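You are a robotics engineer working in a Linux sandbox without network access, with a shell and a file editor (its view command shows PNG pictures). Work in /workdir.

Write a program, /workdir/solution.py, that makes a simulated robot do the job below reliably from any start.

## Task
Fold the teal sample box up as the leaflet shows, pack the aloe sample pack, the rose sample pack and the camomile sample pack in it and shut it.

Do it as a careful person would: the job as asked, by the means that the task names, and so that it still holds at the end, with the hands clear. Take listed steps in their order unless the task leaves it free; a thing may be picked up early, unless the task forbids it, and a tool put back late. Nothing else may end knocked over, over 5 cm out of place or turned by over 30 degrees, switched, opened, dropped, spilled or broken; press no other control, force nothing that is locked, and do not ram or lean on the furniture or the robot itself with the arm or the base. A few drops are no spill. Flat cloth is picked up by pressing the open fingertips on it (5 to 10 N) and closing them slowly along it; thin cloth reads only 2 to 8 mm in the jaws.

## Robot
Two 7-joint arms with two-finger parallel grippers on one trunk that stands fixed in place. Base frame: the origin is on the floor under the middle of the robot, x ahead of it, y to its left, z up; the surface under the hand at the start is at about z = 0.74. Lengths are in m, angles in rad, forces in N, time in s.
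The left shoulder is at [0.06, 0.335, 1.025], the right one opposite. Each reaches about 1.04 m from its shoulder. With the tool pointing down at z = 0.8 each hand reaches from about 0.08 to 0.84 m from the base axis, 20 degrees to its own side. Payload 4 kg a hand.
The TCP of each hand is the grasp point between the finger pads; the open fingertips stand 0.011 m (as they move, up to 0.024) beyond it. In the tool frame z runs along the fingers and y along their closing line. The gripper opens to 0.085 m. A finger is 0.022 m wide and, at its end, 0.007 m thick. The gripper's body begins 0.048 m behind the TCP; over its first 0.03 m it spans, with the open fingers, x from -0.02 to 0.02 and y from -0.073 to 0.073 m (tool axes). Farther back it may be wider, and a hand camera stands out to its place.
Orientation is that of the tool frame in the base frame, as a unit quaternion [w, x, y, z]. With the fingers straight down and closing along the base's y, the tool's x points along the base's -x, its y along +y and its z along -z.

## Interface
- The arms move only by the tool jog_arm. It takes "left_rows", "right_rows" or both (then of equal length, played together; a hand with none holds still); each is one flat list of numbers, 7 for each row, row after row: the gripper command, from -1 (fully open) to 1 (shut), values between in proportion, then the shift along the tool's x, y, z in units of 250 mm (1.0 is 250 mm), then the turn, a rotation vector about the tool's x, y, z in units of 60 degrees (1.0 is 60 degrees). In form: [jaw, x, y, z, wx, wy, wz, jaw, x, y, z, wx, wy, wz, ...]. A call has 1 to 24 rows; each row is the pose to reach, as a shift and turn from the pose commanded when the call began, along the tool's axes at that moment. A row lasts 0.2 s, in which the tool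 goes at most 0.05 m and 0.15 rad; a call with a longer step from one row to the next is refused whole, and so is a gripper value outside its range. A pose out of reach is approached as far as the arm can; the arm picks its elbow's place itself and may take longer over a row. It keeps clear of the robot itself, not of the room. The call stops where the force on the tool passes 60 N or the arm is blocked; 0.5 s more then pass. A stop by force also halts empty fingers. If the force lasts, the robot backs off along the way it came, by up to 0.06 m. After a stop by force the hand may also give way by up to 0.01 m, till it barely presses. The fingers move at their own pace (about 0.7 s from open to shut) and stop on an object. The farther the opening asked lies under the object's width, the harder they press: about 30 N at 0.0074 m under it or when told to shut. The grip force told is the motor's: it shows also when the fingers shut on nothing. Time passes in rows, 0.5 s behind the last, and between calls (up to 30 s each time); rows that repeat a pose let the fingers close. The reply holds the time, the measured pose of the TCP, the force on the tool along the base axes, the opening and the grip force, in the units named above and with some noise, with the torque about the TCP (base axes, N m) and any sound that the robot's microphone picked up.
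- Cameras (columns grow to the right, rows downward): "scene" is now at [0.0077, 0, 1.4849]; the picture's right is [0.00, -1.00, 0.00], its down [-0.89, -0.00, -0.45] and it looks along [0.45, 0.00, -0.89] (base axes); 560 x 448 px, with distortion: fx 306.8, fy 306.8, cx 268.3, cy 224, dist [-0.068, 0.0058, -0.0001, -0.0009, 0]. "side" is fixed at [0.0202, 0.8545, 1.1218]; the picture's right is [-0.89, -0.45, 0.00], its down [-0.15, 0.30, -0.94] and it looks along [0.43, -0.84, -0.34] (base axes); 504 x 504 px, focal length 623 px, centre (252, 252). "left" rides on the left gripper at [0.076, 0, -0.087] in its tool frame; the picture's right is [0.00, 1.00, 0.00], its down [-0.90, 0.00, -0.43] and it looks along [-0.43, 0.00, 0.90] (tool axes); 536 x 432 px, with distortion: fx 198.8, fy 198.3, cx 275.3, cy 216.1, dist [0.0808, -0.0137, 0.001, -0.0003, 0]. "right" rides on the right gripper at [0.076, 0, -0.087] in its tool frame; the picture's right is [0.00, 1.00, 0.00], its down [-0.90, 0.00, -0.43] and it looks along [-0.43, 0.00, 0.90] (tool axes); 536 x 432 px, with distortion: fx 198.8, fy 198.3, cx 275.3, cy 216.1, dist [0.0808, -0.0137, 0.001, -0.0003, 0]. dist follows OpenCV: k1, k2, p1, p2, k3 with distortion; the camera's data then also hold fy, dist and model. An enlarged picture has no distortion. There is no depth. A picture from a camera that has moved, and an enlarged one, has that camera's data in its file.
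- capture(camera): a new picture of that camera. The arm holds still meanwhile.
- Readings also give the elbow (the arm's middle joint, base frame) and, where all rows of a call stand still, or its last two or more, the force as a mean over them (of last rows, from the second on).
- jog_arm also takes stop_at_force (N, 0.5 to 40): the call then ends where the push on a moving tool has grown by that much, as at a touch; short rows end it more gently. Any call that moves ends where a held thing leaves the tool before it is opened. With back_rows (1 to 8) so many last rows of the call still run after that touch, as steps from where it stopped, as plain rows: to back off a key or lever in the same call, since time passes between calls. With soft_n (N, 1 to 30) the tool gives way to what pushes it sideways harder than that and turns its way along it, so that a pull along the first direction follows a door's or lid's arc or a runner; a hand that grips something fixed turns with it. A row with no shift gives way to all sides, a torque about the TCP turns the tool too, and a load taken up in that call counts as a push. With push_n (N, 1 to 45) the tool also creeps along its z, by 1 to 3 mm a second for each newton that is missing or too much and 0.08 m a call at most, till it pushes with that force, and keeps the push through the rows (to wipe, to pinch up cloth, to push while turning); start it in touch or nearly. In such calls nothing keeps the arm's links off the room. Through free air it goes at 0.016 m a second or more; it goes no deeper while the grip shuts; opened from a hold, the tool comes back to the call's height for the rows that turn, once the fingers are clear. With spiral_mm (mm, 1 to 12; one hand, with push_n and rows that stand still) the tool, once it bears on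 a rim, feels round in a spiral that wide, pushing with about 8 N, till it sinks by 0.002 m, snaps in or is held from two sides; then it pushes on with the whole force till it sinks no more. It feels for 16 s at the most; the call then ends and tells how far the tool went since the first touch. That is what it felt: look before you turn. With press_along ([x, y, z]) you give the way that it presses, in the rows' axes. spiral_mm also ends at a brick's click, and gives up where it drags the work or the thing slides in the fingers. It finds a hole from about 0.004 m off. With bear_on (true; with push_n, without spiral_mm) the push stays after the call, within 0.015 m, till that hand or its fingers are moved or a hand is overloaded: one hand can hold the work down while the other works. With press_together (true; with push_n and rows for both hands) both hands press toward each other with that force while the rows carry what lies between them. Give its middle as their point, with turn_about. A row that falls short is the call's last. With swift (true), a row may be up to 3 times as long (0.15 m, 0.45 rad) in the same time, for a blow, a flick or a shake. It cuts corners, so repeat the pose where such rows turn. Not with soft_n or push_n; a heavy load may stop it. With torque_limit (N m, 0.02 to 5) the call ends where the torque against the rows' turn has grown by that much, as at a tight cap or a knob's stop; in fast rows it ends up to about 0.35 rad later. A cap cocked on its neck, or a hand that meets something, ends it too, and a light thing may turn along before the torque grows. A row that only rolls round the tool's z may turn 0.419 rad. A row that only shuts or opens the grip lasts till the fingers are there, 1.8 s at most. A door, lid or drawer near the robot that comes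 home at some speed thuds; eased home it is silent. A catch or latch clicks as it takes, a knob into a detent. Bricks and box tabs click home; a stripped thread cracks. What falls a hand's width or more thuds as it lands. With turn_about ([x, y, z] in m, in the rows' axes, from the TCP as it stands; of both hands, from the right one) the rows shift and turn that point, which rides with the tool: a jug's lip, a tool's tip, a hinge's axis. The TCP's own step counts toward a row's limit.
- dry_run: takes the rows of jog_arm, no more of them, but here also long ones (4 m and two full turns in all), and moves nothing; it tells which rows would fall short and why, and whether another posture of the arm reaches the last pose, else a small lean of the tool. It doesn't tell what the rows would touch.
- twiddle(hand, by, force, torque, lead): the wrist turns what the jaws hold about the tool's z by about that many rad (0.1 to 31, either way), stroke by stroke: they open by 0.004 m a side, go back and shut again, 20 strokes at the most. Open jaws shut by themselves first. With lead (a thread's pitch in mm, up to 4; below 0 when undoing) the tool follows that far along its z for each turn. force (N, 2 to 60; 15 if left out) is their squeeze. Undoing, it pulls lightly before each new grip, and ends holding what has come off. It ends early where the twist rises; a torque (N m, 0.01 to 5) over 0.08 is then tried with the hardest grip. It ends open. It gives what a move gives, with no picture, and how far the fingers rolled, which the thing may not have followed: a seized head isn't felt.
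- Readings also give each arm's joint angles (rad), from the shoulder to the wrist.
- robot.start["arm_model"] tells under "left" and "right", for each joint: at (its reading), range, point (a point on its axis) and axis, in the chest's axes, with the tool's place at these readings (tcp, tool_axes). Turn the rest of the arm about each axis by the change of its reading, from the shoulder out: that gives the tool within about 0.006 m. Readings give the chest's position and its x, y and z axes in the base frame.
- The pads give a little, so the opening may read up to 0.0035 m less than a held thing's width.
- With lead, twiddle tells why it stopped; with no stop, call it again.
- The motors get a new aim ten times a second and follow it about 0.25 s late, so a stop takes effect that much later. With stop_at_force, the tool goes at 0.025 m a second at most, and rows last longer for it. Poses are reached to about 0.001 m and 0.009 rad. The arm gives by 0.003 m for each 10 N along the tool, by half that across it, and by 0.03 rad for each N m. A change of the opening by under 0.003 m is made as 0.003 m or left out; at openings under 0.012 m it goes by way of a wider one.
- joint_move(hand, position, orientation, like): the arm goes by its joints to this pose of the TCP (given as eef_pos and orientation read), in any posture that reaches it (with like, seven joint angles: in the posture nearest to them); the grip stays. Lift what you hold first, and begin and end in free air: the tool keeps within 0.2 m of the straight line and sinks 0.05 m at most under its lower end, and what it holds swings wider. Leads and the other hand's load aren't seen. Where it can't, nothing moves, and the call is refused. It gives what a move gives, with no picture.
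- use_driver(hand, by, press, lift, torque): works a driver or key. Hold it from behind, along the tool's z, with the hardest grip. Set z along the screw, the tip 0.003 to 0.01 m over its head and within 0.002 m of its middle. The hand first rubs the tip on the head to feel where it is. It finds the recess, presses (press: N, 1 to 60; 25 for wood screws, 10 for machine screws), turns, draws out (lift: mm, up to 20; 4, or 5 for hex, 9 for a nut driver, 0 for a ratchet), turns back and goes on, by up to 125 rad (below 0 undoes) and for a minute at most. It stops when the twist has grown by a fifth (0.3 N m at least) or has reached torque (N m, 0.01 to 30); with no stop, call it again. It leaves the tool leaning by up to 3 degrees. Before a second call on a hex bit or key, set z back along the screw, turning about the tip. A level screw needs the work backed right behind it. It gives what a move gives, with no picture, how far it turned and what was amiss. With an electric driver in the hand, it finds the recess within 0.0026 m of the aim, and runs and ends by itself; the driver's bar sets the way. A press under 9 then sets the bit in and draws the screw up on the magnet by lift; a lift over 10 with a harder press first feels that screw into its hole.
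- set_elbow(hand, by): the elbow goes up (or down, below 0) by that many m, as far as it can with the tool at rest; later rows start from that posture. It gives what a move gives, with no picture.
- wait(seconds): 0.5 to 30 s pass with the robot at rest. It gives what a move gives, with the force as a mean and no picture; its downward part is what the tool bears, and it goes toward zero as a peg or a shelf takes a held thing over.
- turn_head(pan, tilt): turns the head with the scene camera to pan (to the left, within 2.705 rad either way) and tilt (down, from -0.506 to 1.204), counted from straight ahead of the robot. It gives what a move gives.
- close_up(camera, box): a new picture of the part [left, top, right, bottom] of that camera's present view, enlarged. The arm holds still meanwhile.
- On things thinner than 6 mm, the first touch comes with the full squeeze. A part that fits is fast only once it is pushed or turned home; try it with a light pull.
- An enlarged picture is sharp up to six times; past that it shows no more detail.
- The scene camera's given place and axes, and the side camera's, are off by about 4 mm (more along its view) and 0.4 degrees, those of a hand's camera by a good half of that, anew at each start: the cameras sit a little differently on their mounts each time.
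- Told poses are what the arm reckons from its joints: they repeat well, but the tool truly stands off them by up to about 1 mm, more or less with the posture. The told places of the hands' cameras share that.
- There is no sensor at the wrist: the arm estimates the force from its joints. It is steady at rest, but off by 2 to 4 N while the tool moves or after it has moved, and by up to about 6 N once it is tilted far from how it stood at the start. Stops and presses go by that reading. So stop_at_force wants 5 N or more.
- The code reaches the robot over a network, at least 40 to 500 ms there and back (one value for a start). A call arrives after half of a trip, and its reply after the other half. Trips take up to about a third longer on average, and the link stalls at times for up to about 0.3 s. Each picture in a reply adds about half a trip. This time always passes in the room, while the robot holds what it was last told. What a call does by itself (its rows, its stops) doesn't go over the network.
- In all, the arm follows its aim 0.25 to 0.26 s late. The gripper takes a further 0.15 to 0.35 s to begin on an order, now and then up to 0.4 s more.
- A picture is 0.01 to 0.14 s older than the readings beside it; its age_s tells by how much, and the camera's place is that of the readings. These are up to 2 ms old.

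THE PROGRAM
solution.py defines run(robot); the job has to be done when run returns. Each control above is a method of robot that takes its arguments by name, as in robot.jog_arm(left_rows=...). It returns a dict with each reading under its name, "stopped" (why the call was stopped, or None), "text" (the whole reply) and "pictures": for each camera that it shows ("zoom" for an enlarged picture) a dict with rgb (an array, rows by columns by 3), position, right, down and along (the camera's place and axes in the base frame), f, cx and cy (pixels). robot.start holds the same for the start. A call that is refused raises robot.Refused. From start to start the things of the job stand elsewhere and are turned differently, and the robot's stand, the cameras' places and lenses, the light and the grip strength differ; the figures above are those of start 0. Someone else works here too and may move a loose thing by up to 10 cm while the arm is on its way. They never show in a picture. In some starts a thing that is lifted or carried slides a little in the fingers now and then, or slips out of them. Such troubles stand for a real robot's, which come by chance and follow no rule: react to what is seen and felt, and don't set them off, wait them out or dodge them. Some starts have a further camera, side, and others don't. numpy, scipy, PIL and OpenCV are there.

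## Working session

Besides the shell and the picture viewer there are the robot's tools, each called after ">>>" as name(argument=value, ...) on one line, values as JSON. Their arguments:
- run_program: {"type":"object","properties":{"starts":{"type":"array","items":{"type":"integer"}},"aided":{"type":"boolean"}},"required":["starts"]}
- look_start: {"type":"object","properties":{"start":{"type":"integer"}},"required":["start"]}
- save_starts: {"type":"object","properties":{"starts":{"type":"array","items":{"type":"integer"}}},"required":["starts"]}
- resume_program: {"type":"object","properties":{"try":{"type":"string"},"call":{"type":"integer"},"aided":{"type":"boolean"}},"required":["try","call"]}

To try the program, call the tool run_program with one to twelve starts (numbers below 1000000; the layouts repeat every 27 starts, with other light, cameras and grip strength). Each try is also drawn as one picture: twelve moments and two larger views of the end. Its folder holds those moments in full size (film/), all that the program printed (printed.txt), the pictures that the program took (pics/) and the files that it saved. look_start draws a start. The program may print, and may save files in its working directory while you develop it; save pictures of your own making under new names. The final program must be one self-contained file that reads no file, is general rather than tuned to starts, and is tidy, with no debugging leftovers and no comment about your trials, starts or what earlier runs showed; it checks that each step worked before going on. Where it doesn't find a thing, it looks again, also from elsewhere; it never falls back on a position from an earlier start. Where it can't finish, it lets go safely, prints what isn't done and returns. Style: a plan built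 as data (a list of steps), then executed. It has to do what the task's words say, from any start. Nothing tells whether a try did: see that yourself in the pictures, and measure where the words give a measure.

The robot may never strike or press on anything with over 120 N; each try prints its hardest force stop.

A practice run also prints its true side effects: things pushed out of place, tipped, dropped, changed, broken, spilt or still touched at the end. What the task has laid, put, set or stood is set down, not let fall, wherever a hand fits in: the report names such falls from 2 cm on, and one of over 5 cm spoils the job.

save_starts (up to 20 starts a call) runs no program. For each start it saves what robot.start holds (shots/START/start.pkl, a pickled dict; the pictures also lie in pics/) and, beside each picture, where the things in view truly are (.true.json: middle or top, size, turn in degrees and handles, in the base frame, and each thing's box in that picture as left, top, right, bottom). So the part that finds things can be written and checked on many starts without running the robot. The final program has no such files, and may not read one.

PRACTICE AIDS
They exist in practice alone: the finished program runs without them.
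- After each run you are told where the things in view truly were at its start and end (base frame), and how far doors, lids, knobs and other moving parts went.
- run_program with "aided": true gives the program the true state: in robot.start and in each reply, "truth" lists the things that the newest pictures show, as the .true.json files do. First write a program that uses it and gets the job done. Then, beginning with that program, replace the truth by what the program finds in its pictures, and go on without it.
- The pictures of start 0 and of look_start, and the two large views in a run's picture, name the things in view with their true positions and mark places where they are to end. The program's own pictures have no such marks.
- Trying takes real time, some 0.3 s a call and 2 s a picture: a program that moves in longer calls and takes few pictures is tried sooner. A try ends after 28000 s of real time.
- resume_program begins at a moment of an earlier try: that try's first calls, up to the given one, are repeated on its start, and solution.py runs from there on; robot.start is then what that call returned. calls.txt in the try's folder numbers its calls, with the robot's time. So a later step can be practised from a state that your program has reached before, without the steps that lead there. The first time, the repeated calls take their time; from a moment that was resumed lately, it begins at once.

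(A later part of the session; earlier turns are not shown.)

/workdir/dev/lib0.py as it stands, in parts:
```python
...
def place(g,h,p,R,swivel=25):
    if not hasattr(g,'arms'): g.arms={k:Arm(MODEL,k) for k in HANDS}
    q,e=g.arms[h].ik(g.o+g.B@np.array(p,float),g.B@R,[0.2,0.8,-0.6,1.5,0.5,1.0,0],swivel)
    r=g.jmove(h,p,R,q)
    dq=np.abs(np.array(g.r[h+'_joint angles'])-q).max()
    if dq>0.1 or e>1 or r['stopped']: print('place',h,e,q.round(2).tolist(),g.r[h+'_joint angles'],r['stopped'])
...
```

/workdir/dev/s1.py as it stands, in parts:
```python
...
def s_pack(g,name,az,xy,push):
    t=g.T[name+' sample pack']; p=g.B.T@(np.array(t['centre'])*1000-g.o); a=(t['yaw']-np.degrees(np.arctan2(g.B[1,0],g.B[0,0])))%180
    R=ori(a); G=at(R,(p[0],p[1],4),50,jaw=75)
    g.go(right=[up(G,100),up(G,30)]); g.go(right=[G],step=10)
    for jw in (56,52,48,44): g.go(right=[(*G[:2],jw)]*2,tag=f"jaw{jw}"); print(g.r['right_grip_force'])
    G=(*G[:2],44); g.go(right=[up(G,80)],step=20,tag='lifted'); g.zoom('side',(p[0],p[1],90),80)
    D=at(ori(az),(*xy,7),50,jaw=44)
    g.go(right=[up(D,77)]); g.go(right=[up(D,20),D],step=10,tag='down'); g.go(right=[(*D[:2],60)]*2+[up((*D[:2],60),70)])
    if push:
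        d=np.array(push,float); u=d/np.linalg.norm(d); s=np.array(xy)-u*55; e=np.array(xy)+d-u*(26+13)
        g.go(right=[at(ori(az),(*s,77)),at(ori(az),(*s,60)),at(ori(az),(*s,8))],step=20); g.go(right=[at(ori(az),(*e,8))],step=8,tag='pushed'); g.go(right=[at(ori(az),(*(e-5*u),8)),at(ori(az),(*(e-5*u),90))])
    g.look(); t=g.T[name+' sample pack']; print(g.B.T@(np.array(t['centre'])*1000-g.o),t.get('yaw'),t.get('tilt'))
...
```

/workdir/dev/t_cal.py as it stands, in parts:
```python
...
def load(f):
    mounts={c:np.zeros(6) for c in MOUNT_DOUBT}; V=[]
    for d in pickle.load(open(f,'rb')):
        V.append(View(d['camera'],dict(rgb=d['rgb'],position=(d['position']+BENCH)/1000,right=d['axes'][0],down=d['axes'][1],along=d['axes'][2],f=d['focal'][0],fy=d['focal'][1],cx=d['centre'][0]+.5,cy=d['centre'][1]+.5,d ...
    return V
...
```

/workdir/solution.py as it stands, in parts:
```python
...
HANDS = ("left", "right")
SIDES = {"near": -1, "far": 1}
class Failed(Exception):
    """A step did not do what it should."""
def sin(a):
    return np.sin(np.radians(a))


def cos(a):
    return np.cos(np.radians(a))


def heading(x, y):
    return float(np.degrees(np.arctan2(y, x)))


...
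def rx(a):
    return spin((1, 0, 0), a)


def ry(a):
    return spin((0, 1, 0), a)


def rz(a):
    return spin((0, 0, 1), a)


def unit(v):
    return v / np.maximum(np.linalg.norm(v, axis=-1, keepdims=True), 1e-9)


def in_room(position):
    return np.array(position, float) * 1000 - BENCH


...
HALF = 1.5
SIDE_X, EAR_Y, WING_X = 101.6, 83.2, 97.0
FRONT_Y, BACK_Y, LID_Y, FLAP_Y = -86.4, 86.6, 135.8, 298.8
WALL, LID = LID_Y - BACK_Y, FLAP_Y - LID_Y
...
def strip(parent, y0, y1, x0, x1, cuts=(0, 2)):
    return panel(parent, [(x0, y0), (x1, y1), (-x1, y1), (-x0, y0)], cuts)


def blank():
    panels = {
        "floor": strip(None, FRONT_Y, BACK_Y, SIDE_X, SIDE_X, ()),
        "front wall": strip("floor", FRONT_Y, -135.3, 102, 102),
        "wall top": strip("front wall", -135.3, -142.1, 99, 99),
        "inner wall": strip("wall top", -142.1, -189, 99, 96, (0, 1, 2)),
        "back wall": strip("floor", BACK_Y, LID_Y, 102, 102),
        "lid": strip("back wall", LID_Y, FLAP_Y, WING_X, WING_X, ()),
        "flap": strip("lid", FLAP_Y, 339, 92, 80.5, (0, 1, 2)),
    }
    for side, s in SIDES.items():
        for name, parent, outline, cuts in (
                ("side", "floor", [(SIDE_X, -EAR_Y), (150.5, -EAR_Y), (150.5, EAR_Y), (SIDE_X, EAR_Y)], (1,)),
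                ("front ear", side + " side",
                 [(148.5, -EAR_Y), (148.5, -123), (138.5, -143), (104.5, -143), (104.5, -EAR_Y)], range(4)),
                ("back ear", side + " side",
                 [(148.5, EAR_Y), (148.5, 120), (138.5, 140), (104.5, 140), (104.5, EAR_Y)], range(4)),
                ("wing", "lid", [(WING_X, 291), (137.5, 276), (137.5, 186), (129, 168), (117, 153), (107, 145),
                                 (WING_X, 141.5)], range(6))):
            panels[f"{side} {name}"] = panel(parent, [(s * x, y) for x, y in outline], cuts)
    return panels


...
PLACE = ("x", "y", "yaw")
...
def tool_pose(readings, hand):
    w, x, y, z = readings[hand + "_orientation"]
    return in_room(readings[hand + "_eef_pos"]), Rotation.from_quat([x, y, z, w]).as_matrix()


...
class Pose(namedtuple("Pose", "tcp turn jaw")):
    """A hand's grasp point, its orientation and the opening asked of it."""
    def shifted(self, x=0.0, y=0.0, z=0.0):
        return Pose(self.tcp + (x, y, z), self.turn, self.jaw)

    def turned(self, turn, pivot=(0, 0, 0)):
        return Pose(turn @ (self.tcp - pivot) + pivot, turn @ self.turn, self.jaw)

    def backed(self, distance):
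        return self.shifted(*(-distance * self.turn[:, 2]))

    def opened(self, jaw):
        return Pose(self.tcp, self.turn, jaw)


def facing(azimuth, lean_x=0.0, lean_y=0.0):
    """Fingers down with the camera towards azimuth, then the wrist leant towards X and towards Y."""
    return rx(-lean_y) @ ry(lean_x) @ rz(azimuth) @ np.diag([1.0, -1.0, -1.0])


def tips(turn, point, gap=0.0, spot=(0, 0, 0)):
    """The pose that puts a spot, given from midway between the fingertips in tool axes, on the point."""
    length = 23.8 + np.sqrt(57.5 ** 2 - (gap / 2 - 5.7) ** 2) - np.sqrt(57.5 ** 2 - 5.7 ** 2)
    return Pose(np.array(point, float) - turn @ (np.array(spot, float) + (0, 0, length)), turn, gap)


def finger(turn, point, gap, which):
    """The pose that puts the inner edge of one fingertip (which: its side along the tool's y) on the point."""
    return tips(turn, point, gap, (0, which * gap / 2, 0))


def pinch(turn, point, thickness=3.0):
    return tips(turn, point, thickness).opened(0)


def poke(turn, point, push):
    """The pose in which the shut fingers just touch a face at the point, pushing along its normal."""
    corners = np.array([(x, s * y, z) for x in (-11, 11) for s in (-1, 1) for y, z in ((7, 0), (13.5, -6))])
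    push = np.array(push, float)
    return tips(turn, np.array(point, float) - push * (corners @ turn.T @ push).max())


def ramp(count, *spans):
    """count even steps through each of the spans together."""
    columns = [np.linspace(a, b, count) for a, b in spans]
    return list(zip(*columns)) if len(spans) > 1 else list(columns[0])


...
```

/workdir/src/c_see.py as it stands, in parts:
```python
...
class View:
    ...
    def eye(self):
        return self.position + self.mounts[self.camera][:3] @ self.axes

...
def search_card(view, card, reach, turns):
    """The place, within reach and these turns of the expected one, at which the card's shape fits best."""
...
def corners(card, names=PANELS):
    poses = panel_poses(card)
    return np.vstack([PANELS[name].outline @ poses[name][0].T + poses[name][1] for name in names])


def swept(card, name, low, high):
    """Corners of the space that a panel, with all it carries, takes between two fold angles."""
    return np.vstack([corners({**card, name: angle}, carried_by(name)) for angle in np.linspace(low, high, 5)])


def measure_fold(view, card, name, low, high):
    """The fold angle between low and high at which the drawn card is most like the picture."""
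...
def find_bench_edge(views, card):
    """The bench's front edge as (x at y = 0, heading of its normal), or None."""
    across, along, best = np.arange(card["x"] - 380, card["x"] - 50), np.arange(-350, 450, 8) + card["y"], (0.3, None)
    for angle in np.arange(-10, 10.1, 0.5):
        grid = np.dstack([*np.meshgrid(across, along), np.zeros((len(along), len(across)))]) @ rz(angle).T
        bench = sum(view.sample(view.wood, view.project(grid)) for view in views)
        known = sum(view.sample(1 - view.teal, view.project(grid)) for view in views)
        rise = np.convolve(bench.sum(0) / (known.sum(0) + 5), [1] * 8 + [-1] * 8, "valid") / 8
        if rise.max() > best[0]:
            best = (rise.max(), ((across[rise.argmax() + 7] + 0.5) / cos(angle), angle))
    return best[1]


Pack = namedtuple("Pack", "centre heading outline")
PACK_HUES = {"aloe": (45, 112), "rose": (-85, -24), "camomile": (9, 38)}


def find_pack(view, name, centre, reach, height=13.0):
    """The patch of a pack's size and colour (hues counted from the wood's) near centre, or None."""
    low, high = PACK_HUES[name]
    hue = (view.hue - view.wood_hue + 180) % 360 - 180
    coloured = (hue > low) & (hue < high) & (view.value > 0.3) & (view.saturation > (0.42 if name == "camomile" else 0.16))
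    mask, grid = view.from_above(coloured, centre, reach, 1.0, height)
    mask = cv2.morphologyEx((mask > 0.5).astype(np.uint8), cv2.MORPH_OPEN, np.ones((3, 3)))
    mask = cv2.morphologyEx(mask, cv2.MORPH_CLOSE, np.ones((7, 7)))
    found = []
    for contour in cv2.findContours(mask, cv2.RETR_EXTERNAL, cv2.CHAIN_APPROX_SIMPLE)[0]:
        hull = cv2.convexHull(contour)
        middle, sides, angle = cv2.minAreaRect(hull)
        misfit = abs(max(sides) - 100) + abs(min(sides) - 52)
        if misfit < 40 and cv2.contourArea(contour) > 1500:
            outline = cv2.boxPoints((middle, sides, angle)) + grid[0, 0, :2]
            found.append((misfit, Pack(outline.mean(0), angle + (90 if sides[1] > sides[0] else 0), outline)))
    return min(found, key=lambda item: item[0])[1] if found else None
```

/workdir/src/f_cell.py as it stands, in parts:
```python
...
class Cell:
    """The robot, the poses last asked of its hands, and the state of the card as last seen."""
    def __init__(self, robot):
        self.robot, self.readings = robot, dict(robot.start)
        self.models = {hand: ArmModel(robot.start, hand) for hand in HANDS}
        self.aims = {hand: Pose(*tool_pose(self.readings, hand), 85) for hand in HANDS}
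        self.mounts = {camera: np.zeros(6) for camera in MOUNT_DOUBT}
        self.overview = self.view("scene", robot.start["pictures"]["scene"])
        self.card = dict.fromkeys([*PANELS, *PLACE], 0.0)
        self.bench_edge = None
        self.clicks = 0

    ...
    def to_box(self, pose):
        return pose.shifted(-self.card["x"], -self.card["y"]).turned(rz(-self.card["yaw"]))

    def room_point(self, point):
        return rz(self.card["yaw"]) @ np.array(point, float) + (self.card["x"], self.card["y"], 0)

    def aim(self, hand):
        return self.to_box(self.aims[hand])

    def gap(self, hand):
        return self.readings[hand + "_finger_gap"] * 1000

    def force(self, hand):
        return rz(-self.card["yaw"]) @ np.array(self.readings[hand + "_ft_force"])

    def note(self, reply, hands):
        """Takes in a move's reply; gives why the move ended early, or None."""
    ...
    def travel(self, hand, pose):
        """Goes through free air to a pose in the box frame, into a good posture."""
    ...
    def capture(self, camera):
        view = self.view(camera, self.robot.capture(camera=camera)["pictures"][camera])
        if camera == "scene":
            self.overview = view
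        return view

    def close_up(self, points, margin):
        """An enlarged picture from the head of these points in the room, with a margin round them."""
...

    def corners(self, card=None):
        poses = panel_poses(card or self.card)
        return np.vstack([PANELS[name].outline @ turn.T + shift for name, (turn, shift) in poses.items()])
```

```bash
cd /workdir && python3 - <<'E'
p='/workdir/src/c_see.py'; s=open(p).read()
s=s.replace("height=13.0","height=16.0").replace("(across[rise.argmax() + 7] + 0.5) / cos(angle)","across[rise.argmax() + 9] / cos(angle)")
open(p,'w').write(s)
p='/workdir/src/f_cell.py'; s=open(p).read()
s=s[:s.index("    def corners(self")]+'''    def expect(self, folds, locked=False):
        """Notes fold angles that a move should have made; those that nothing locks are refined at each look."""
        self.card.update(folds)
        self.springy = self.springy - set(folds) if locked else self.springy | set(folds)

    def look(self):
        """Finds the box anew, first where it should be, then all round; gives how far off it was."""
        doubts = {**dict.fromkeys(PLACE, 30), **dict.fromkeys(sorted(self.springy), 5)}
        card, share = fit_card([self.close_up(corners(self.card), 25)], self.card, doubts)
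        if share < 0.75:
            view = self.close_up(corners(self.card), 120)
            other, _ = fit_card([view], search_card(view, self.card, 160, range(-30, 31, 2)), doubts)
            other, other_share = fit_card([self.close_up(corners(other), 25)], other, doubts)
            if other_share > share:
                card, share = other, other_share
        if share < 0.45:
            raise Failed("the box is not to be seen as it should be")
        offset = np.linalg.norm(corners(card, ["floor"]) - corners(self.card, ["floor"]), axis=1).max()
        self.card = card
        return offset

    def measure(self, name, low, high):
        """Measures one fold's angle, which lies between low and high."""
        view = self.close_up(swept(self.card, name, low, high), 20)
        self.expect({name: measure_fold(view, self.card, name, low, high)})
        return self.card[name]

    def approach(self, **ways):
        """Goes to poses clear of the box and looks; follows the box if it has been moved meanwhile."""
        self.go(**ways)
        for _ in range(4):
            if self.look() < 6:
                return
            self.go(**{hand: way[-1:] for hand, way in ways.items()})
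        raise Failed("the box does not stay where it is")

'''
s=s.replace('''        self.bench_edge = None
''','''        self.springy = set()
        self.holds = dict.fromkeys(HANDS)
        self.bench_edge = None
        self.packs = {}
''')
open(p,'w').write(s)
E
cat > src/g_hold.py <<'E'

# ---------------------------------------------------------------- holding and moving the box

DOWN = (0, 0, -1)
GRIPS = {
    "near wall": pinch(facing(90, 0, -10), (-SIDE_X, 0, 12)),
    "far wall": pinch(facing(-90, 0, 30), (SIDE_X, 40, 16)),
    "front wall": pinch(facing(0), (0, -83, 14), 10),
    "near wall's front end": pinch(facing(90, 0, -50), (-SIDE_X, -35, 30)),
}


def room_pose(c, x, y, z, turn):
    return c.to_box(Pose(np.array([x, y, z], float), turn, 85))


def shut_on_card(c, hand, what):
    c.go(**{hand: [c.aim(hand).opened(0)] * 3})
    if not 1.2 < c.gap(hand) < 13:
        raise Failed(f"the {hand} hand has not got the {what}")


def take_hold(c, hand, what, jaw=40):
    """Pinches a wall from above, unless the hand has it already."""
    if c.holds[hand] == what and c.gap(hand) > 1.2:
        return
    release(c, hand)
    grip = GRIPS[what].opened(jaw)
    c.approach(**{hand: [grip.shifted(z=70)]})
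    c.go(step=20, **{hand: [grip.shifted(z=55), grip]})
    c.holds[hand] = what
    shut_on_card(c, hand, what)


def hold_down(c, hand, turn, x, y, depth):
    """Pins the floor to the bench with shut fingers; depth is how far the arm is made to give."""
    release(c, hand)
    touch = poke(turn, (x, y, 2 * HALF), DOWN)
    c.approach(**{hand: [touch.shifted(z=80)]})
    c.go(**{hand: [touch.shifted(z=z) for z in (45, 15, 6, 0, -depth / 2, -depth)]})
    c.holds[hand] = "floor"
    if c.look() > 15:
        raise Failed("the box has been moved")


def release(c, hand):
    if c.holds[hand]:
        pose = c.aim(hand) if c.holds[hand] == "floor" else c.aim(hand).opened(36)
        c.go(**{hand: [pose, pose, pose.shifted(z=30), pose.shifted(z=95)]})
        c.holds[hand] = None


def carry(c, hand, x, y):
    """Slides the box, held by a wall, to a place in the room."""
    shift = rz(-c.card["yaw"]) @ (x - c.card["x"], y - c.card["y"], 0)
    if np.linalg.norm(shift) > 10:
        grip = c.aim(hand)
        c.go(step=12, **{hand: [grip.shifted(z=2), grip.shifted(*shift).shifted(z=2), grip.shifted(*shift)]})
        c.card.update(x=x, y=y)
        c.look()


def working_y(c, x, lanes):
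    """The y at which the box suits both arms and leaves the lanes (half width, length) before it free of packs."""
    needs = [pack.outline[:, 1].max() + length for pack in c.packs.values() for half, length in lanes
             if pack.outline[:, 0].min() < x + half and pack.outline[:, 0].max() > x - half]
    return min(max([120] + needs), 260)


# ---------------------------------------------------------------- finding things

def find_packs(c):
    middle = c.room_point((0, -280, 0))
    view = c.close_up(middle + np.array([(x, y, 0) for x in (-230, 230) for y in (-200, 200)]), 10)
    for name in PACK_HUES:
        pack = find_pack(view, name, middle, 330)
        if pack:
            c.packs[name] = pack


def survey(c, attempt):
    """Finds the blank. Two opposite views from the left hand fix its place, and that trues up the head's camera."""
    c.note(c.robot.turn_head(pan=(0.15, 0.4, -0.15, 0.15)[attempt], tilt=1.05), [])
    c.card = search_card(c.capture("scene"), dict(c.card, x=480, y=100, yaw=0), 320, range(-60, 61, 2))
    x, y = c.card["x"], c.card["y"]
    c.travel("right", room_pose(c, 420, -300, 290, facing(90)))
    c.travel("left", room_pose(c, x, y + 210, 290, facing(-105)))
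    views = []
    for way in ([room_pose(c, x + 20, y + 210, 190, facing(-105))],
                [room_pose(c, x, y + 100, 190, facing(-15)), room_pose(c, x - 30, y - 30, 190, facing(75))]):
        c.go(left=way)
        views.append(c.capture("left"))
    c.go(left=[room_pose(c, x, y + 330, 190, facing(0, 0, 15))], right=[room_pose(c, x - 30, y - 210, 190, facing(90, 0, -20))])
    views += [c.capture("right"), c.close_up(corners(c.card), 30)]
    c.mounts.update({camera: np.zeros(6) for camera in c.mounts})
    card, share = fit_card(views, c.card, dict.fromkeys(PLACE, 50), (18, 10, 5, 2), calibrate=True)
    if share < 0.65:
        raise Failed("the pictures do not agree on a flat blank")
    c.card, c.bench_edge = card, find_bench_edge(views[:3], card)
    find_packs(c)


def surveyed(c):
    return c.bench_edge is not None

E
cat > src/h_fold.py <<'E'

# ---------------------------------------------------------------- the side walls

BLANK_X, OVERHANG = 150.5, 12.0


def overhang(c):
    x, angle = c.bench_edge
    return -(c.room_point((-BLANK_X, 0, 0)) - (x, 0, 0)) @ (cos(angle), sin(angle), 0)


def drag(c, x, y, yaw, slack):
    """Draws the blank along under both hands' fingertips, making up for what they slip."""
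    for _ in range(5):
        shift, turn = rz(-c.card["yaw"]) @ (x - c.card["x"], y - c.card["y"], 0), yaw - c.card["yaw"]
        if max(abs(shift[0]), abs(shift[1]) / 4, abs(turn)) < slack:
            return
        if any(not -60 < c.aim(hand).tcp[0] < 90 for hand in HANDS):
            raise Failed("the fingers slip on the blank")
        c.go(step=15, **{hand: [c.aim(hand).turned(rz(turn * k)).shifted(*shift * k) for k in ramp(4, (0.25, 1))]
                         for hand in HANDS})
        c.card.update(x=x, y=y, yaw=yaw)
        c.look()


def slide_to_edge(c, attempt):
    """Squares the blank to the bench with its near side just over the edge, where a finger gets under it."""
    touches = {"left": poke(facing(0, 0, 15), (30, 200, 2 * HALF), DOWN),
               "right": poke(facing(90, 0, -20), (30, -40, 2 * HALF), DOWN)}
    c.approach(**{hand: [touch.shifted(z=40)] for hand, touch in touches.items()})
    c.go(**{hand: [touch.shifted(z=z) for z in (15, 5, 0, -6)] for hand, touch in touches.items()})
    edge, yaw = c.bench_edge
    y = working_y(c, edge + BLANK_X - OVERHANG, ((110, 240), (160, 165)))
    x, aside = edge + (BLANK_X - OVERHANG - y * sin(yaw)) / cos(yaw), max(y, c.card["y"])
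    drag(c, c.card["x"], aside, c.card["yaw"], 6)
    drag(c, x, aside, yaw, 20)
    drag(c, x, y, yaw, 1.2)
    c.go(**{hand: [c.aim(hand).shifted(z=10), c.aim(hand).shifted(z=90)] for hand in HANDS})


def at_edge(c):
    c.look()
    return abs(overhang(c) - OVERHANG) < 3 and abs(c.card["yaw"] - c.bench_edge[1]) < 4


def side_face(turn, s, angle):
    point = (s * (SIDE_X + 40 * cos(angle) + HALF * sin(angle)), 0, HALF + 40 * sin(angle) - HALF * cos(angle))
    return poke(turn, point, (-s * sin(angle), 0, cos(angle)))


def crease_side(c, hand, turn, side, first, attempt):
    """Presses a side far past upright and holds it there, so that it springs back to upright."""
    last = 158 + 4 * attempt
    angles = ramp(10, (first, 140)) + ramp(4, (144, last)) + [last] * 18 + ramp(6, (150, 70))
    way = [side_face(turn, SIDES[side], angle) for angle in angles]
    c.go(**{hand: way + [way[-1].shifted(z=60)]})
    c.expect({f"{side} side": 85, f"{side} front ear": -12, f"{side} back ear": -12})


def raise_near_side(c, attempt):
    def hook(x, z, lean=15, gap=85):
        return finger(facing(90, -lean), (x, 0, z), gap, -1)

    flat = c.card["near side"] < 35
    if flat and abs(overhang(c) - OVERHANG) > 3:
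        release(c, "left")
        slide_to_edge(c, attempt)
    hold_down(c, "left", facing(0, 10, 10), 60, 0, 12)
    if flat:
        if abs(overhang(c) - OVERHANG) > 4:
            raise Failed("the blank no longer lies at the bench's edge")
        c.go(right=[hook(-154, 90), hook(-154, 15), hook(-153.5, 5), hook(-151.5, -5), hook(-149, -15)])
        c.go(step=5, right=[hook(9 - SIDE_X - 49 * cos(a), 49 * sin(a) - 15) for a in ramp(11, (0, 50))]
             + [hook(-112, 28, 10, 50), hook(-96, 33, 10, 35), hook(-88, 33, 10, 35)])
        c.go(right=[hook(-135, 33, 10, 35), hook(-135, 70, 10, 35)])
        c.expect({"near side": 55})
    turn = facing(90, -12)
    c.approach(right=[tips(turn, (-165, 0, 70))])
    c.go(right=[tips(turn, (-165, 0, 20))])
    crease_side(c, "right", turn, "near", 50, attempt)


def raise_far_side(c, attempt):
    """The right hand tilts the blank up and sets the far side's edge down on the left hand's slanted fingers."""
    def wedge(x, z):
        return tips(facing(0, 15), (x, 0, z), 0, (-11, 0, 0))

    def brace(gap, z):
        return finger(facing(90), (-103.5, 0, z), gap, -1)

    release(c, "left")
    c.go(left=[wedge(156, 80)])
    take_hold(c, "right", "near wall")
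    c.look()
    c.go(left=[wedge(156, 30), wedge(156, 8)])
    if c.card["far side"] < 25:
        tilts = [c.aim("right").turned(rx(-a), (0, 300, 0)) for a in range(9)]
        c.go(right=tilts[::2])
        c.go(step=5, left=[wedge(142, 8)])
        c.go(right=tilts[::-1], left=[wedge(x, 8) for x in ramp(9, (142, 140))])
    c.holds["right"] = None
    c.go(right=[brace(gap, 14) for gap in ramp(14, (8, 60)) + [60]])
    c.go(step=5, left=[wedge(136, 8)])
    c.go(right=[brace(60, z) for z in ramp(8, (14, -12))], left=[wedge(x, 8) for x in ramp(8, (136, 128))])
    c.go(step=3, left=[wedge(SIDE_X + 49 * cos(a) - 15, 49 * sin(a) - 16) for a in ramp(6, (30, 55))])
    c.expect({"far side": 62})
    c.look()
    if c.measure("far side", 35, 100) > 45:
        crease_side(c, "left", facing(0), "far", 80, attempt)
    else:
        c.go(left=[wedge(150, 30), wedge(150, 90)])
    c.go(right=[brace(60, 14), brace(60, 14).shifted(-15), brace(60, 100).shifted(-15)])


def side_stands(c, side):
    angle = c.measure(f"{side} side", 0, 115)
    c.look()
    return angle > 60 and c.measure(f"{side} side", 55, 115) > 79


# ---------------------------------------------------------------- the ears

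def fold_ear(c, attempt, side, end):
    s, name = SIDES[side], f"{side} {end} ear"
    if end == "front":
        hand, toward, turn, last, dwell = "right", -1, facing(90, 0, -12), 155 + 8 * attempt, 5
        if c.holds["left"] != "floor":
            c.go(right=[tips(turn, (-100, -120, 120))])
            hold_down(c, "left", facing(0, 5, 25), 10, 60, 8)
    else:
        lean = np.clip((440 - c.card["x"]) / 4, 0, 15) if side == "near" else 0
        hand, toward, turn, last, dwell = "left", 1, facing(0, lean, 20), 168 + 7 * attempt, 15 + 10 * attempt
        take_hold(c, "right", "front wall")

    def behind(angle):
        push, along = np.array([-s * cos(angle), -toward * sin(angle), 0]), np.array([-s * sin(angle), toward * cos(angle), 0])
        return tips(turn, (s * SIDE_X, toward * EAR_Y, 22) + 41 * along - push * (HALF + 11 * abs(push @ turn[:, :2]).sum()))

    first = min(c.measure(name, -50, 110), 70) - 28
    angles = ramp(18, (first, last)) + [last] * dwell + ramp(8, (last, 50))
    c.go(**{hand: [behind(first).shifted(z=65)] + [behind(a) for a in angles] + [behind(50).shifted(z=65)]})
    c.expect({name: 80 if end == "front" else 95})


def ear_stays(c, side, end):
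    c.look()
    return c.measure(f"{side} {end} ear", -40, 130) > (68 if end == "front" else 89)


# ---------------------------------------------------------------- the front wall

def on_inner_wall(front, top, inner, distance):
    """A point on the inner wall's outer face, this far from its hinge, at these three fold angles."""
    angles, lengths = np.cumsum([front, top, inner]), np.array([48.9, 6.8, distance])
    return (0, FRONT_Y - lengths @ cos(angles) - HALF * sin(angles[2]), HALF + lengths @ sin(angles) - HALF * cos(angles[2]))


def raise_front_wall(c):
    """The left hand tilts the box, the right gets under the front strip, raises it and rolls its end over."""
    def under(point, depth=0):
        return tips(facing(90, 0, -40), point, 0, (11, 0, -depth))

    def roll(front, top, inner, azimuth=0, lean=0, distance=28):
        angle = front + top + inner
        return poke(facing(azimuth, 0, -lean), on_inner_wall(front, top, inner, distance), (0, sin(angle), cos(angle)))

    tilts = [c.aim("left").turned(rx(-a), (0, 339, 0)) for a in ramp(6, (5, -0.3))]
    c.go(left=tilts[::-1], right=[under((0, -207, 110))])
    c.go(right=[under((0, y, 36)) for y in ramp(6, (-207, -180))])
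    c.go(left=tilts, right=[under(on_inner_wall(a, 5, 4, 47), 15) for a in ramp(8, (26, 45))])
    c.go(right=[roll(a, 6, 5, azimuth, lean, 32) for a, azimuth, lean in ramp(12, (50, 92), (90, 0), (40, 30))])
    c.expect({"front wall": 88, "wall top": 6, "inner wall": 5, "near front ear": 90, "far front ear": 90})
    c.look()
    c.go(right=[roll(92, top, inner, 0, lean) for top, inner, lean in ramp(10, (10, 55), (6, 15), (30, 0))]
         + [roll(91, top, 15) for top in (60, 70, 80, 90)] + [roll(90, 90, inner) for inner in (22, 28, 40, 52, 64, 64, 64, 64)])
    c.go(step=15, right=[c.aim("right").shifted(0, y, z) for y, z in ((-8, 30), (-45, 62), (-90, 80))])
    c.expect({"front wall": 45, "wall top": 40, "inner wall": 25})


def stand_front_wall(c, attempt):
    take_hold(c, "left", "far wall", 45)
    x = max(c.card["x"], 400)
    carry(c, "left", x, max(c.card["y"], working_y(c, x, ((110, 240), (160, 120)))))
    raise_front_wall(c)


def front_wall_raised(c):
    return c.measure("front wall", 0, 100) > 22


def tuck_inner_wall(c, attempt):
    """One finger stands the front wall up while the other turns the inner wall down inside it."""
    def astride(y, z, lean, gap):
        return finger(facing(0, 0, -lean), (0, y, z), gap, 1)

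    def turning(slope):
        part = (21 - slope) / 111
        lean, width = 39 * (1 - part), 8.3 + 27 * cos(slope) - HALF * sin(slope)
        height = 50.4 + 27 * sin(slope) + HALF * cos(slope) - width * sin(lean) / cos(lean)
        return astride(-83 - 2 * part, height, lean, width / cos(lean))

    take_hold(c, "left", "far wall", 45)
    c.clicks = 0
    c.go(right=[astride(-165, 110, 58, 42), astride(-150, 45, 58, 42)])
    c.go(step=8, right=[astride(-118, 28, 58, 42), astride(-95, 35, 58, 42), astride(-83, 36, 52, 42)])
    c.go(right=[turning(slope) for slope in ramp(22, (21, -75))])
    c.go(step=6, right=[astride(-88, 22, 0, 29)] * 2 + [astride(-88, 8, 0, 29)])
    c.go(right=[astride(-87, 8, 0, gap) for gap in (26, 23, 20, 17)] + [astride(-87, 7, 0, 10).opened(0)] * 3)
    c.holds["right"] = "front wall"
    if c.gap("right") > 11:
        release(c, "right")


def inner_wall_tucked(c):
    return c.holds["right"] == "front wall" and 6 < c.gap("right") < 11


def seat_tabs(c, attempt):
    """Presses on the wall's top, harder each time, till both tabs have clicked into the floor."""
    release(c, "right")
    for x, depth in ((0, 12), (0, 18), (-50, 15), (30, 22), (-50, 22)):
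        above = tips(facing(0), (x, -82, 64))
        c.go(right=[above.shifted(z=20), above, above])
        c.go(step=4, right=[above.shifted(z=-12 - depth)] * 2 + [above])
        if c.clicks >= 2:
            break
    c.expect(dict.fromkeys(["front wall", "wall top", "inner wall", "near side", "far side",
                            "near front ear", "far front ear"], 90), locked=True)
    release(c, "left")
    c.go(left=[tips(facing(0, 0, 20), (0, 150, 120))])


def tabs_seated(c):
    stands = c.clicks >= 2 or c.measure("front wall", 30, 100) > 84
    if stands:
        c.expect({"front wall": 90}, locked=True)
    return stands


def make_room(c, attempt):
    """Draws the box towards the packs, so that the left arm has room beyond the lid."""
    find_packs(c)
    take_hold(c, "right", "front wall")
    carry(c, "right", c.card["x"], min(c.card["y"], working_y(c, c.card["x"], ((140, 135),))))


def front_wall_held(c):
    return c.holds["right"] == "front wall" and 6 < c.gap("right") < 11

E
cat > src/i_lid.py <<'E'

# ---------------------------------------------------------------- the back wall, the wings and the flap

LEVEL = facing(0, 0, 90)
LID_SLOPE = 36


def with_lid(pose, back, tilt=0.0):
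    """A pose given on the flat blank, carried along as the back wall folds and the box tilts on its front edge."""
    return pose.turned(rx(back), (0, BACK_Y, HALF)).turned(rx(tilt), (0, -88, 0))


def swing_lid_up(c, hold):
    """Tilts the box till the flap is in the air, takes it, and folds the back wall up while the box comes down."""
    take_hold(c, "right", "front wall")
    wall, back = c.aim("right"), c.card["back wall"] - 3
    tilt = max(0, 25 - back)
    c.go(left=[tips(facing(0, 0, 45), (0, 360, 270), 85)])
    c.go(right=[with_lid(wall, 0, a) for a in ramp(8, (0, tilt))], left=[with_lid(hold.opened(85).backed(55), back, tilt)])
    c.go(step=15, left=[with_lid(hold.opened(85), back, tilt)])
    try:
        shut_on_card(c, "left", "flap")
    except Failed:
        c.go(left=[c.aim("left").opened(85)] * 2 + [c.aim("left").opened(85).backed(60)])
        c.go(right=[with_lid(wall, 0, a) for a in ramp(8, (tilt, 0))])
        raise
    c.go(right=[with_lid(wall, 0, a) for a in ramp(12, (tilt, 0))],
         left=[with_lid(hold, b, a) for b, a in ramp(12, (back, 55), (tilt, 0))])
    c.go(left=[with_lid(hold, b) for b in ramp(9, (55, 98)) + [98] * 12])


def raise_back_wall(c, attempt):
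    hold = pinch(LEVEL, (0, 312, HALF))
    swing_lid_up(c, hold)
    c.go(left=[with_lid(hold, b) for b in ramp(10, (98, 46))])
    free = with_lid(hold, 46).opened(70)
    c.go(left=[free] * 3 + [free.backed(65)])
    c.expect({"back wall": LID_SLOPE})


def back_wall_raised(c):
    raised = c.measure("back wall", 0, 70) > 15
    c.look()
    return raised


def twist_wing(c, attempt, side):
    """Takes a wing from its front edge and turns it up about its crease."""
    s, back = SIDES[side], c.card["back wall"]
    take_hold(c, "right", "front wall")
    wall, tilt = c.aim("right"), max(0, LID_SLOPE - 6 - back)
    hold, first = pinch(facing(90 - 90 * s, 0, 90), (s * 126, 264, HALF)), c.card[f"{side} wing"]

    def twisted(pose, angle):
        return with_lid(pose.turned(ry(-s * angle), (s * WING_X, 0, HALF)), back, tilt)

    c.go(left=[with_lid(tips(facing(-90, 0, 80), (s * 60, 375, 30), 70), back, tilt),
               twisted(hold.opened(70).backed(85), first)])
    if tilt:
        c.go(right=[with_lid(wall, 0, a) for a in ramp(8, (0, tilt))])
    c.go(step=15, left=[twisted(hold.opened(70), first)] + [twisted(hold, first)] * 3)
    c.go(left=[twisted(hold, a) for a in ramp(15, (first, 110)) + [110] * 8 + ramp(8, (110, 62))])
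    c.go(left=[twisted(hold.opened(25), 62)] * 2 + [twisted(hold.opened(25).backed(96), 62)])
    if tilt:
        c.go(right=[with_lid(wall, 0, a) for a in ramp(8, (tilt, 0))])
    c.expect({f"{side} wing": 60})


def wing_raised(c, side):
    return c.measure(f"{side} wing", 0, 120) > 40


def crease_wing(c, attempt, side):
    """One finger holds the lid on the bench while the other lays the wing right over, so that it stays upright."""
    s, back = SIDES[side], c.card["back wall"] + 4

    def astride(x, z, lean=None):
        turn = facing(-90, -s * (lean or heading(x - 40, z - 4)))
        return finger(turn, (s * x, 235, z), min(85, np.hypot(x - 40, z - 4)), -s)

    def laying(angle, lean=None):
        return astride(WING_X + 31 * cos(angle) + HALF * sin(angle), HALF + 31 * sin(angle) - HALF * cos(angle), lean)

    def riding(b):
        return astride(124, 22).shifted(0, 158 * (cos(b) - 1), 158 * sin(b))

    take_hold(c, "right", "front wall")
    last = 173 + 3 * attempt
    c.go(left=[riding(back).shifted(z=80)] + [riding(b) for b in ramp(10, (back, 0))])
    c.go(left=[laying(a) for a in ramp(8, (60, 120))]
         + [laying(a, 28) for a in ramp(6, (128, last)) + [last] * (18 + 12 * attempt) + ramp(3, (160, 120))]
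         + [laying(a) for a in ramp(4, (105, 60))] + [riding(0), riding(0).shifted(z=90)])
    c.expect({f"{side} wing": 92, "back wall": 1})


def wing_stands(c, side):
    c.measure("back wall", 0, 30)
    c.look()
    return c.measure(f"{side} wing", 40, 125) > 88


def fold_flap(c, attempt):
    hold = pinch(LEVEL, (0, 316, HALF))

    def bent(angle):
        return hold.turned(rx(angle), (0, FLAP_Y, HALF))

    swing_lid_up(c, bent(c.card["flap"]))
    c.go(left=[with_lid(bent(a), b) for a, b in ramp(14, (c.card["flap"], 97), (98, 30)) + [(97, 30)] * 6
               + ramp(6, (90, 48), (32, LID_SLOPE))])
    free = c.aim("left").opened(40)
    c.go(left=[free, free, free.backed(60), tips(facing(0, 0, 50), (0, 360, 220))])
    c.expect({"back wall": LID_SLOPE, "flap": 50})


def flap_folded(c):
    return back_wall_raised(c) and c.measure("flap", 0, 100) > 30

E
cat > src/j_pack.py <<'E'

# ---------------------------------------------------------------- packing

Berth = namedtuple("Berth", "azimuth landing place")
BERTHS = {"camomile": Berth(90, (25, 0), (58, 0)),
          "aloe": Berth(0, (-28, 0), (-28, -38)),
          "rose": Berth(0, (-28, 38), (-28, 38))}
PACK_OPEN, PACK_GRIP = 70, 44


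def seek_pack(c, name):
    """Finds a pack with the head; failing that with the hand out of the way, then with the hand's camera."""
    middle = np.r_[c.packs[name].centre, 0] if name in c.packs else c.room_point((0, -250, 0))
    pack = find_pack(c.close_up(middle[None], 170), name, middle, 220)
    if not pack:
        c.go(right=[room_pose(c, 450, -420, 250, facing(90))])
        pack = find_pack(c.close_up(middle[None], 330), name, middle, 420)
    for y in (-300, -120):
        if not pack:
            c.go(right=[room_pose(c, c.card["x"], c.card["y"] + y, 250, facing(90, 0, -15))])
            pack = find_pack(c.capture("right"), name, middle, 420)
    if not pack:
        raise Failed(f"the {name} pack is not to be found")
    c.packs[name] = pack
    return pack


def pack_grip(c, pack):
    turn = facing((pack.heading + 40) % 180 - 40)
    grip = c.to_box(tips(turn, (*pack.centre, 4), 50).opened(PACK_OPEN))
    return grip.shifted(z=3) if abs(grip.tcp[:2]).max() < 100 else grip


def pick_pack(c, name):
    """Takes a pack softly across its middle, after a last look from right above it."""
    pack = seek_pack(c, name)
    for _ in range(4):
        c.go(right=[pack_grip(c, pack).shifted(z=80), pack_grip(c, pack).shifted(z=55)])
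        expected, pack = pack, find_pack(c.capture("right"), name, pack.centre, 200)
        if pack and np.linalg.norm(pack.centre - expected.centre) < 12:
            break
        c.go(right=[c.aim("right").shifted(0, -110, 70)])
        pack = seek_pack(c, name)
    c.packs[name] = pack
    grip = pack_grip(c, pack)
    c.go(step=12, right=[grip.shifted(z=30), grip] + [grip.opened(jaw) for jaw in (56, 48, PACK_GRIP, PACK_GRIP)])
    c.holds["right"] = "pack"
    c.go(step=10, right=[grip.opened(PACK_GRIP).shifted(z=30)])
    check_pack_held(c, name)


def check_pack_held(c, name):
    if c.readings["right_grip_force"] < 1.0:
        c.holds["right"] = None
        raise Failed(f"the {name} pack is not in the fingers")


def stow_pack(c, attempt, name):
    """Sets a pack down where the hand has room in the box, then slides it to its place."""
    berth = BERTHS[name]
    if c.holds["right"]:
        release(c, "right")
    pick_pack(c, name)
    c.look()
    turn = facing(berth.azimuth)
    down = tips(turn, (*berth.landing, 7), 50).opened(PACK_GRIP)
    c.go(step=35, right=[c.aim("right").shifted(z=42), down.shifted(z=69)])
    check_pack_held(c, name)
    c.go(step=12, right=[down, down.opened(60), down.opened(60), down.opened(60).shifted(z=65)])
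    c.holds["right"] = None
    if berth.place != berth.landing:
        way = unit(np.subtract(berth.place, berth.landing))
        start, end = tips(turn, (*(berth.landing - 52 * way), 8)), tips(turn, (*(berth.place - 37 * way), 8))
        c.go(right=[start.shifted(z=64)] * 2 + [start.shifted(z=15)])
        c.go(step=9, right=[start, end, end.shifted(*(-5 * way)), end.shifted(*(-5 * way), 20)])
    c.go(right=[c.aim("right").shifted(z=60), tips(facing(berth.azimuth), (0, -220, 130), 60)])


def pack_stowed(c, name):
    c.look()
    middle = c.room_point((0, 0, 0))
    pack = find_pack(c.close_up(middle[None], 150), name, middle, 170)
    if not pack:
        return False
    c.packs[name] = pack
    outline = (pack.outline - middle[:2]) @ rz(c.card["yaw"])[:2, :2]
    return (abs(outline) < (96, 78)).all()


# ---------------------------------------------------------------- shutting

def on_lid(opening, distance, flap=0.0, beyond=0.0):
    """A point on the outside of the lid at this opening, or beyond its end on the flap."""
    slope = opening - flap
    return np.array([0, BACK_Y - distance * cos(opening) - beyond * cos(slope) + HALF * sin(slope),
                     HALF + WALL + distance * sin(opening) + beyond * sin(slope) + HALF * cos(slope)])


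def spanning(front, rear):
    """The pose with one fingertip on each of two points."""
    _, y, z = np.subtract(rear, front)
    return finger(facing(0, 0, heading(y, -z)), front, np.hypot(y, z), 1)


def lower_lid(c):
    """The left hand pushes the lid up and over, and ends with one finger on it and one behind the back wall."""
    take_hold(c, "right", "near wall's front end", 30)
    back = c.measure("back wall", 10, 95)
    _, y, z = c.to_box(Pose(corners(c.card, ["flap"])[0], np.eye(3), 0)).tcp
    z, turn = min(z, 135), facing(0, 0, 68)
    c.go(left=[tips(turn, (0, y + 70, z + 70)), tips(turn, (0, y + 45, z))])
    c.go(step=12, left=[tips(turn, (0, max(y - 40, 120), z + 5))]
         + [poke(facing(0, 0, lean), on_lid(a, 62), (0, -sin(a), -cos(a))) for a, lean in ramp(12, (90, 40), (72, 55))])
    c.go(left=[finger(facing(0, 0, 54), on_lid(40, 62), gap, 1) for gap in ramp(14, (5, 83))])
    free = c.aim("right").opened(25)
    c.go(right=[free, free, free.shifted(0, -50, 45), free.shifted(0, -110, 70)])
    c.holds["right"] = None
    c.go(left=[spanning(on_lid(a, 62), (0, 88.1, 22)) for a in ramp(5, (38, 24))])
    c.expect({"back wall": 90, "lid": 63, "near back ear": 90, "far back ear": 90})
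    return back


def shut_lid(c, attempt):
    def tucking(opening, flap, beyond):
        return spanning(on_lid(opening, LID, flap, beyond), on_lid(opening, 126) + (0, 0, 2))

    lower_lid(c)
    ready = tucking(26, 40, 33)
    c.go(right=[ready.shifted(0, -50, 40), ready.shifted(z=20), ready])
    c.go(right=[tucking(*v) for v in ramp(16, (24, 20), (45, 122), (33, 26)) + ramp(8, (20, 11.5), (122, 112), (26, 24))])
    c.go(right=[finger(facing(0, 0, lean), on_lid(a, 126), 42, -1) for a, lean in ramp(8, (11.5, 3), (-27, 0))],
         left=[spanning(on_lid(a, 62), (0, 88.1, 22)) for a in ramp(8, (20, 4))])
    above = tips(facing(0, 0, -10), on_lid(0, 140) + (0, 0, 40))
    c.go(right=[c.aim("right").shifted(z=35), above, above])
    c.go(step=5, right=[above.shifted(z=-44)] * 3 + [above])
    c.go(step=20, left=[c.aim("left").shifted(0, 30, 30)])
    c.go(left=[tips(facing(0, 0, 25), (0, 230, 150), 60)], right=[tips(facing(0, 0, -15), (0, -220, 150), 60)])
    c.expect({"back wall": 89, "lid": 91, "flap": 88})


def lid_shut(c):
    c.robot.wait(seconds=2)
    c.look()
    return c.measure("lid", 30, 96) > 85


# ---------------------------------------------------------------- the plan

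Step = namedtuple("Step", "title act check details", defaults=[()])
ATTEMPTS = 4

PLAN = [
    Step("find the blank and the bench's edge", survey, surveyed),
    Step("slide the blank to the bench's edge", slide_to_edge, at_edge),
    Step("fold the near side up", raise_near_side, lambda c: side_stands(c, "near")),
    Step("fold the far side up", raise_far_side, lambda c: side_stands(c, "far")),
    *[Step(f"fold the {side} front ear in", fold_ear, ear_stays, (side, "front")) for side in SIDES],
    Step("fold the front wall up", stand_front_wall, front_wall_raised),
    Step("roll the inner wall over the ears", tuck_inner_wall, inner_wall_tucked),
    Step("click the tabs home", seat_tabs, tabs_seated),
    Step("make room for the lid", make_room, front_wall_held),
    *[Step(f"fold the {side} back ear in", fold_ear, ear_stays, (side, "back")) for side in SIDES],
    Step("fold the back wall up", raise_back_wall, back_wall_raised),
    *[Step(f"turn the {side} wing up", twist_wing, wing_raised, (side,)) for side in ("far", "near")],
    *[Step(f"crease the {side} wing", crease_wing, wing_stands, (side,)) for side in SIDES],
    Step("fold the lid's flap", fold_flap, flap_folded),
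    *[Step(f"pack the {name} sample pack", stow_pack, pack_stowed, (name,)) for name in BERTHS],
    Step("shut the lid", shut_lid, lid_shut),
]


def let_go(c):
    """Sets down what is held, opens the fingers and draws both hands clear of the box."""
    for hand, y in (("left", 300), ("right", -250)):
        try:
            pose = c.aim(hand)
            if c.holds[hand] == "pack":
                pose = pose.shifted(z=30 - pose.tcp[2])
                c.go(step=12, **{hand: [pose]})
            c.holds[hand] = None
            free = pose.opened(min(85, c.gap(hand) + 18) if c.gap(hand) > 1.2 else 0)
            high = free.backed(70).shifted(z=max(0, 200 - free.backed(70).tcp[2]))
            c.go(step=25, **{hand: [free, free, free.backed(70), high]})
            c.travel(hand, room_pose(c, 430, c.card["y"] + y, 270, facing(0 if hand == "left" else 90)))
        except (Failed, c.robot.Refused) as trouble:
            print(f"The {hand} hand could not draw right back: {trouble}")


def carry_out(c, step):
    """Does a step till its check passes; tells whether it did."""
    for attempt in range(ATTEMPTS):
        try:
            step.act(c, attempt, *step.details)
            if step.check(c, *step.details):
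                return True
            print(f"Not right yet: {step.title}")
        except (Failed, c.robot.Refused) as trouble:
            print(f"Could not {step.title}: {trouble}")
            let_go(c)
    return False


def run(robot):
    cell = Cell(robot)
    for index, step in enumerate(PLAN):
        if not carry_out(cell, step):
            let_go(cell)
            print("Not done: " + "; ".join(later.title for later in PLAN[index:]))
            return
    print("The box is folded, packed and shut.")
E
cat > dev/hook.py <<'E'

# ---- dev harness
import pickle,json,os
np.set_printoptions(precision=1,suppress=True,linewidth=200)
LOG=open('log.txt','w')
def log(*a): print(*a,file=LOG,flush=True)
_print=print
def print(*a,**k):
    _print(*a,**k)
    if 'file' not in k: _print('!!',*a,file=LOG,flush=True)
def tname(n):
    n=n.replace('teal sample box','').replace(' sample pack','').strip() or 'box'
    return n.replace('left','near').replace('right','far').replace('lid wing','wing').replace('lid flap','flap')
class Spy:
    def __init__(s,r): s.r=r; s.start=r.start; s.Refused=r.Refused; s.n=CALL0; s.T={}; s.seen={}; s.pic=0; s.t=0
    def __getattr__(s,name):
        def f(**k):
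            s.n+=1
            try: rep=getattr(s.r,name)(**k)
            except s.Refused as e: log('   REFUSED',name,e); raise
            s.t=rep.get('clock',s.t)
            if rep.get('truth') and rep.get('pictures'): s.seen={tname(t['name']):t for t in rep['truth']}; s.T.update(s.seen)
            if name in('jog_arm','joint_move','wait'):
                ex=[l for l in rep['text'].split('\n') if l and not l.startswith(('clock','left_','right_','chest','head','hardest','stops so'))]
                if ex: log('   >>',ex)
            return rep
        return f
_go,_look,_measure,_fit,_fp=Cell.go,Cell.look,Cell.measure,fit_card,find_pack
SH=[];VIEWS=[]
def fit_card(views,card,*a,**k):
    r=_fit(views,card,*a,**k); SH.append(round(float(r[1]),2)); return r
def find_pack(view,name,*a,**k):
    p=_fp(view,name,*a,**k); t=CELL.robot.T.get(name,{})
    log('   pack',name,view.camera,None if p is None else (p.centre,round(p.heading),np.linalg.norm(np.diff(p.outline[:3],axis=0),axis=1)),'true',t.get('centre'),t.get('yaw')); return p
def go(c,step=45,**w):
    try: _go(c,step,**w)
    finally: log(f'  go#{c.robot.n} t{c.robot.t:.0f}',' | '.join(f"{h[0]} {c.to_box(Pose(*tool_pose(c.readings,h),0)).tcp} F{c.force(h).round().astype(int)} g{c.gap(h):.1f}/{c.readings[h+'_grip_force']:.0f}"+(f" q{np.array(c.readings[h+'_joint angles'])}" if h in w else '') for h in HANDS))
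def tr(c):
    S=c.robot.seen; o=''
    if 'box' in S: o+=f"err {np.array([c.card['x'],c.card['y']])-in_room(S['box']['centre'])[:2]} {c.card['yaw']-S['box']['yaw']:.1f} "
    return o+', '.join(f"{n} {c.card[n]:.0f}/{t['now']:.0f}" for n,t in S.items() if 'now' in t and n in c.card and (n in c.springy or abs(t['now']-c.card[n])>5))
def look(c):
    SH.clear(); r=None
    try: r=_look(c); return r
    finally: log(f' look#{c.robot.n}',np.array([c.card[k] for k in PLACE]),'off',r and round(r,1),SH,tr(c))
def measure(c,name,*a):
    r=_measure(c,name,*a); log(f' measure#{c.robot.n}',name,r,'true',c.robot.seen.get(name,{}).get('now')); return r
_view=Cell.view
def view(c,camera,picture):
    v=_view(c,camera,picture)
    if hasattr(c,'card'):
        cv2.imwrite(f'v{c.robot.n:03d}.jpg',picture['rgb'][...,::-1],[cv2.IMWRITE_JPEG_QUALITY,95,cv2.IMWRITE_JPEG_SAMPLING_FACTOR,0x111111])
        VIEWS.append(dict(n=c.robot.n,camera=camera,pic={k:x for k,x in picture.items() if k!='rgb'},mounts=dict(c.mounts),body=v.body,card=dict(c.card),springy=set(c.springy),truth=c.robot.seen))
    return v
Cell.go,Cell.look,Cell.measure,Cell.view=go,look,measure,view
def state(c):
    return json.dumps(dict(card=c.card,mounts=c.mounts,springy=sorted(c.springy),holds=c.holds,bench_edge=c.bench_edge,packs=c.packs,aims=c.aims,clicks=c.clicks),default=lambda x:x.tolist())
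def run(robot):
    global CELL
    robot=Spy(robot)
    if STATE:
        robot.start={**robot.start,**robot.wait(seconds=0.5),**robot.capture(camera='scene'),**MODEL}
    c=CELL=Cell(robot)
    if STATE:
        s=json.loads(STATE); c.card,c.holds,c.bench_edge,c.clicks,c.springy=s['card'],s['holds'],s['bench_edge'],s['clicks'],set(s['springy'])
        c.mounts.update({k:np.array(v) for k,v in s['mounts'].items()}); c.packs={k:Pack(*map(np.array,v)) for k,v in s['packs'].items()}; c.aims={k:Pose(np.array(a),np.array(b),j) for k,(a,b,j) in s['aims'].items()}
    try:
        for i,step in list(enumerate(PLAN))[FIRST:LAST]:
            log(f'== {i} {step.title} call {robot.n} t {robot.t:.0f}'); open('states.txt','a').write(f'{i} {robot.n} {state(c)}\n')
            if not carry_out(c,step): let_go(c); print('NOT DONE',i,step.title); return
        open('states.txt','a').write(f'{i+1} {robot.n} {state(c)}\n'); print('done to',i)
    finally: pickle.dump(VIEWS,open('views.pkl','wb'))
E
cat > dev/mk.py <<'E'
#!/usr/bin/env python3
# mk.py final | mk.py LAST | mk.py LAST run FIRST   -> writes solution.py (dev harness unless final)
import sys,glob,pickle
src=''.join(open(f).read() for f in sorted(glob.glob('/workdir/src/[a-z]_*.py')))
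a=sys.argv[1:]
if a[0]!='final':
    st,first,call,model=None,0,0,None
    if len(a)>1:
        first=int(a[2]); _,call,st=[l for l in open(f'/workdir/runs/{a[1]}/states.txt') if l.startswith(a[2]+' ')][0].split(' ',2); print('resume',a[1],'call',call)
        s=pickle.load(open('/workdir/shots/0/start.pkl','rb')); model={k:s[k] for k in('arm_model',)}
    src+=f'\nSTATE={st!r}\nFIRST={first}\nLAST={a[0]}\nCALL0={call}\nMODEL={model!r}\n'+open('/workdir/dev/hook.py').read()
compile(src,'s','exec'); open('/workdir/solution.py','w').write(src)
E
chmod +x dev/mk.py; dev/mk.py 10
```

```text
(no output)
```

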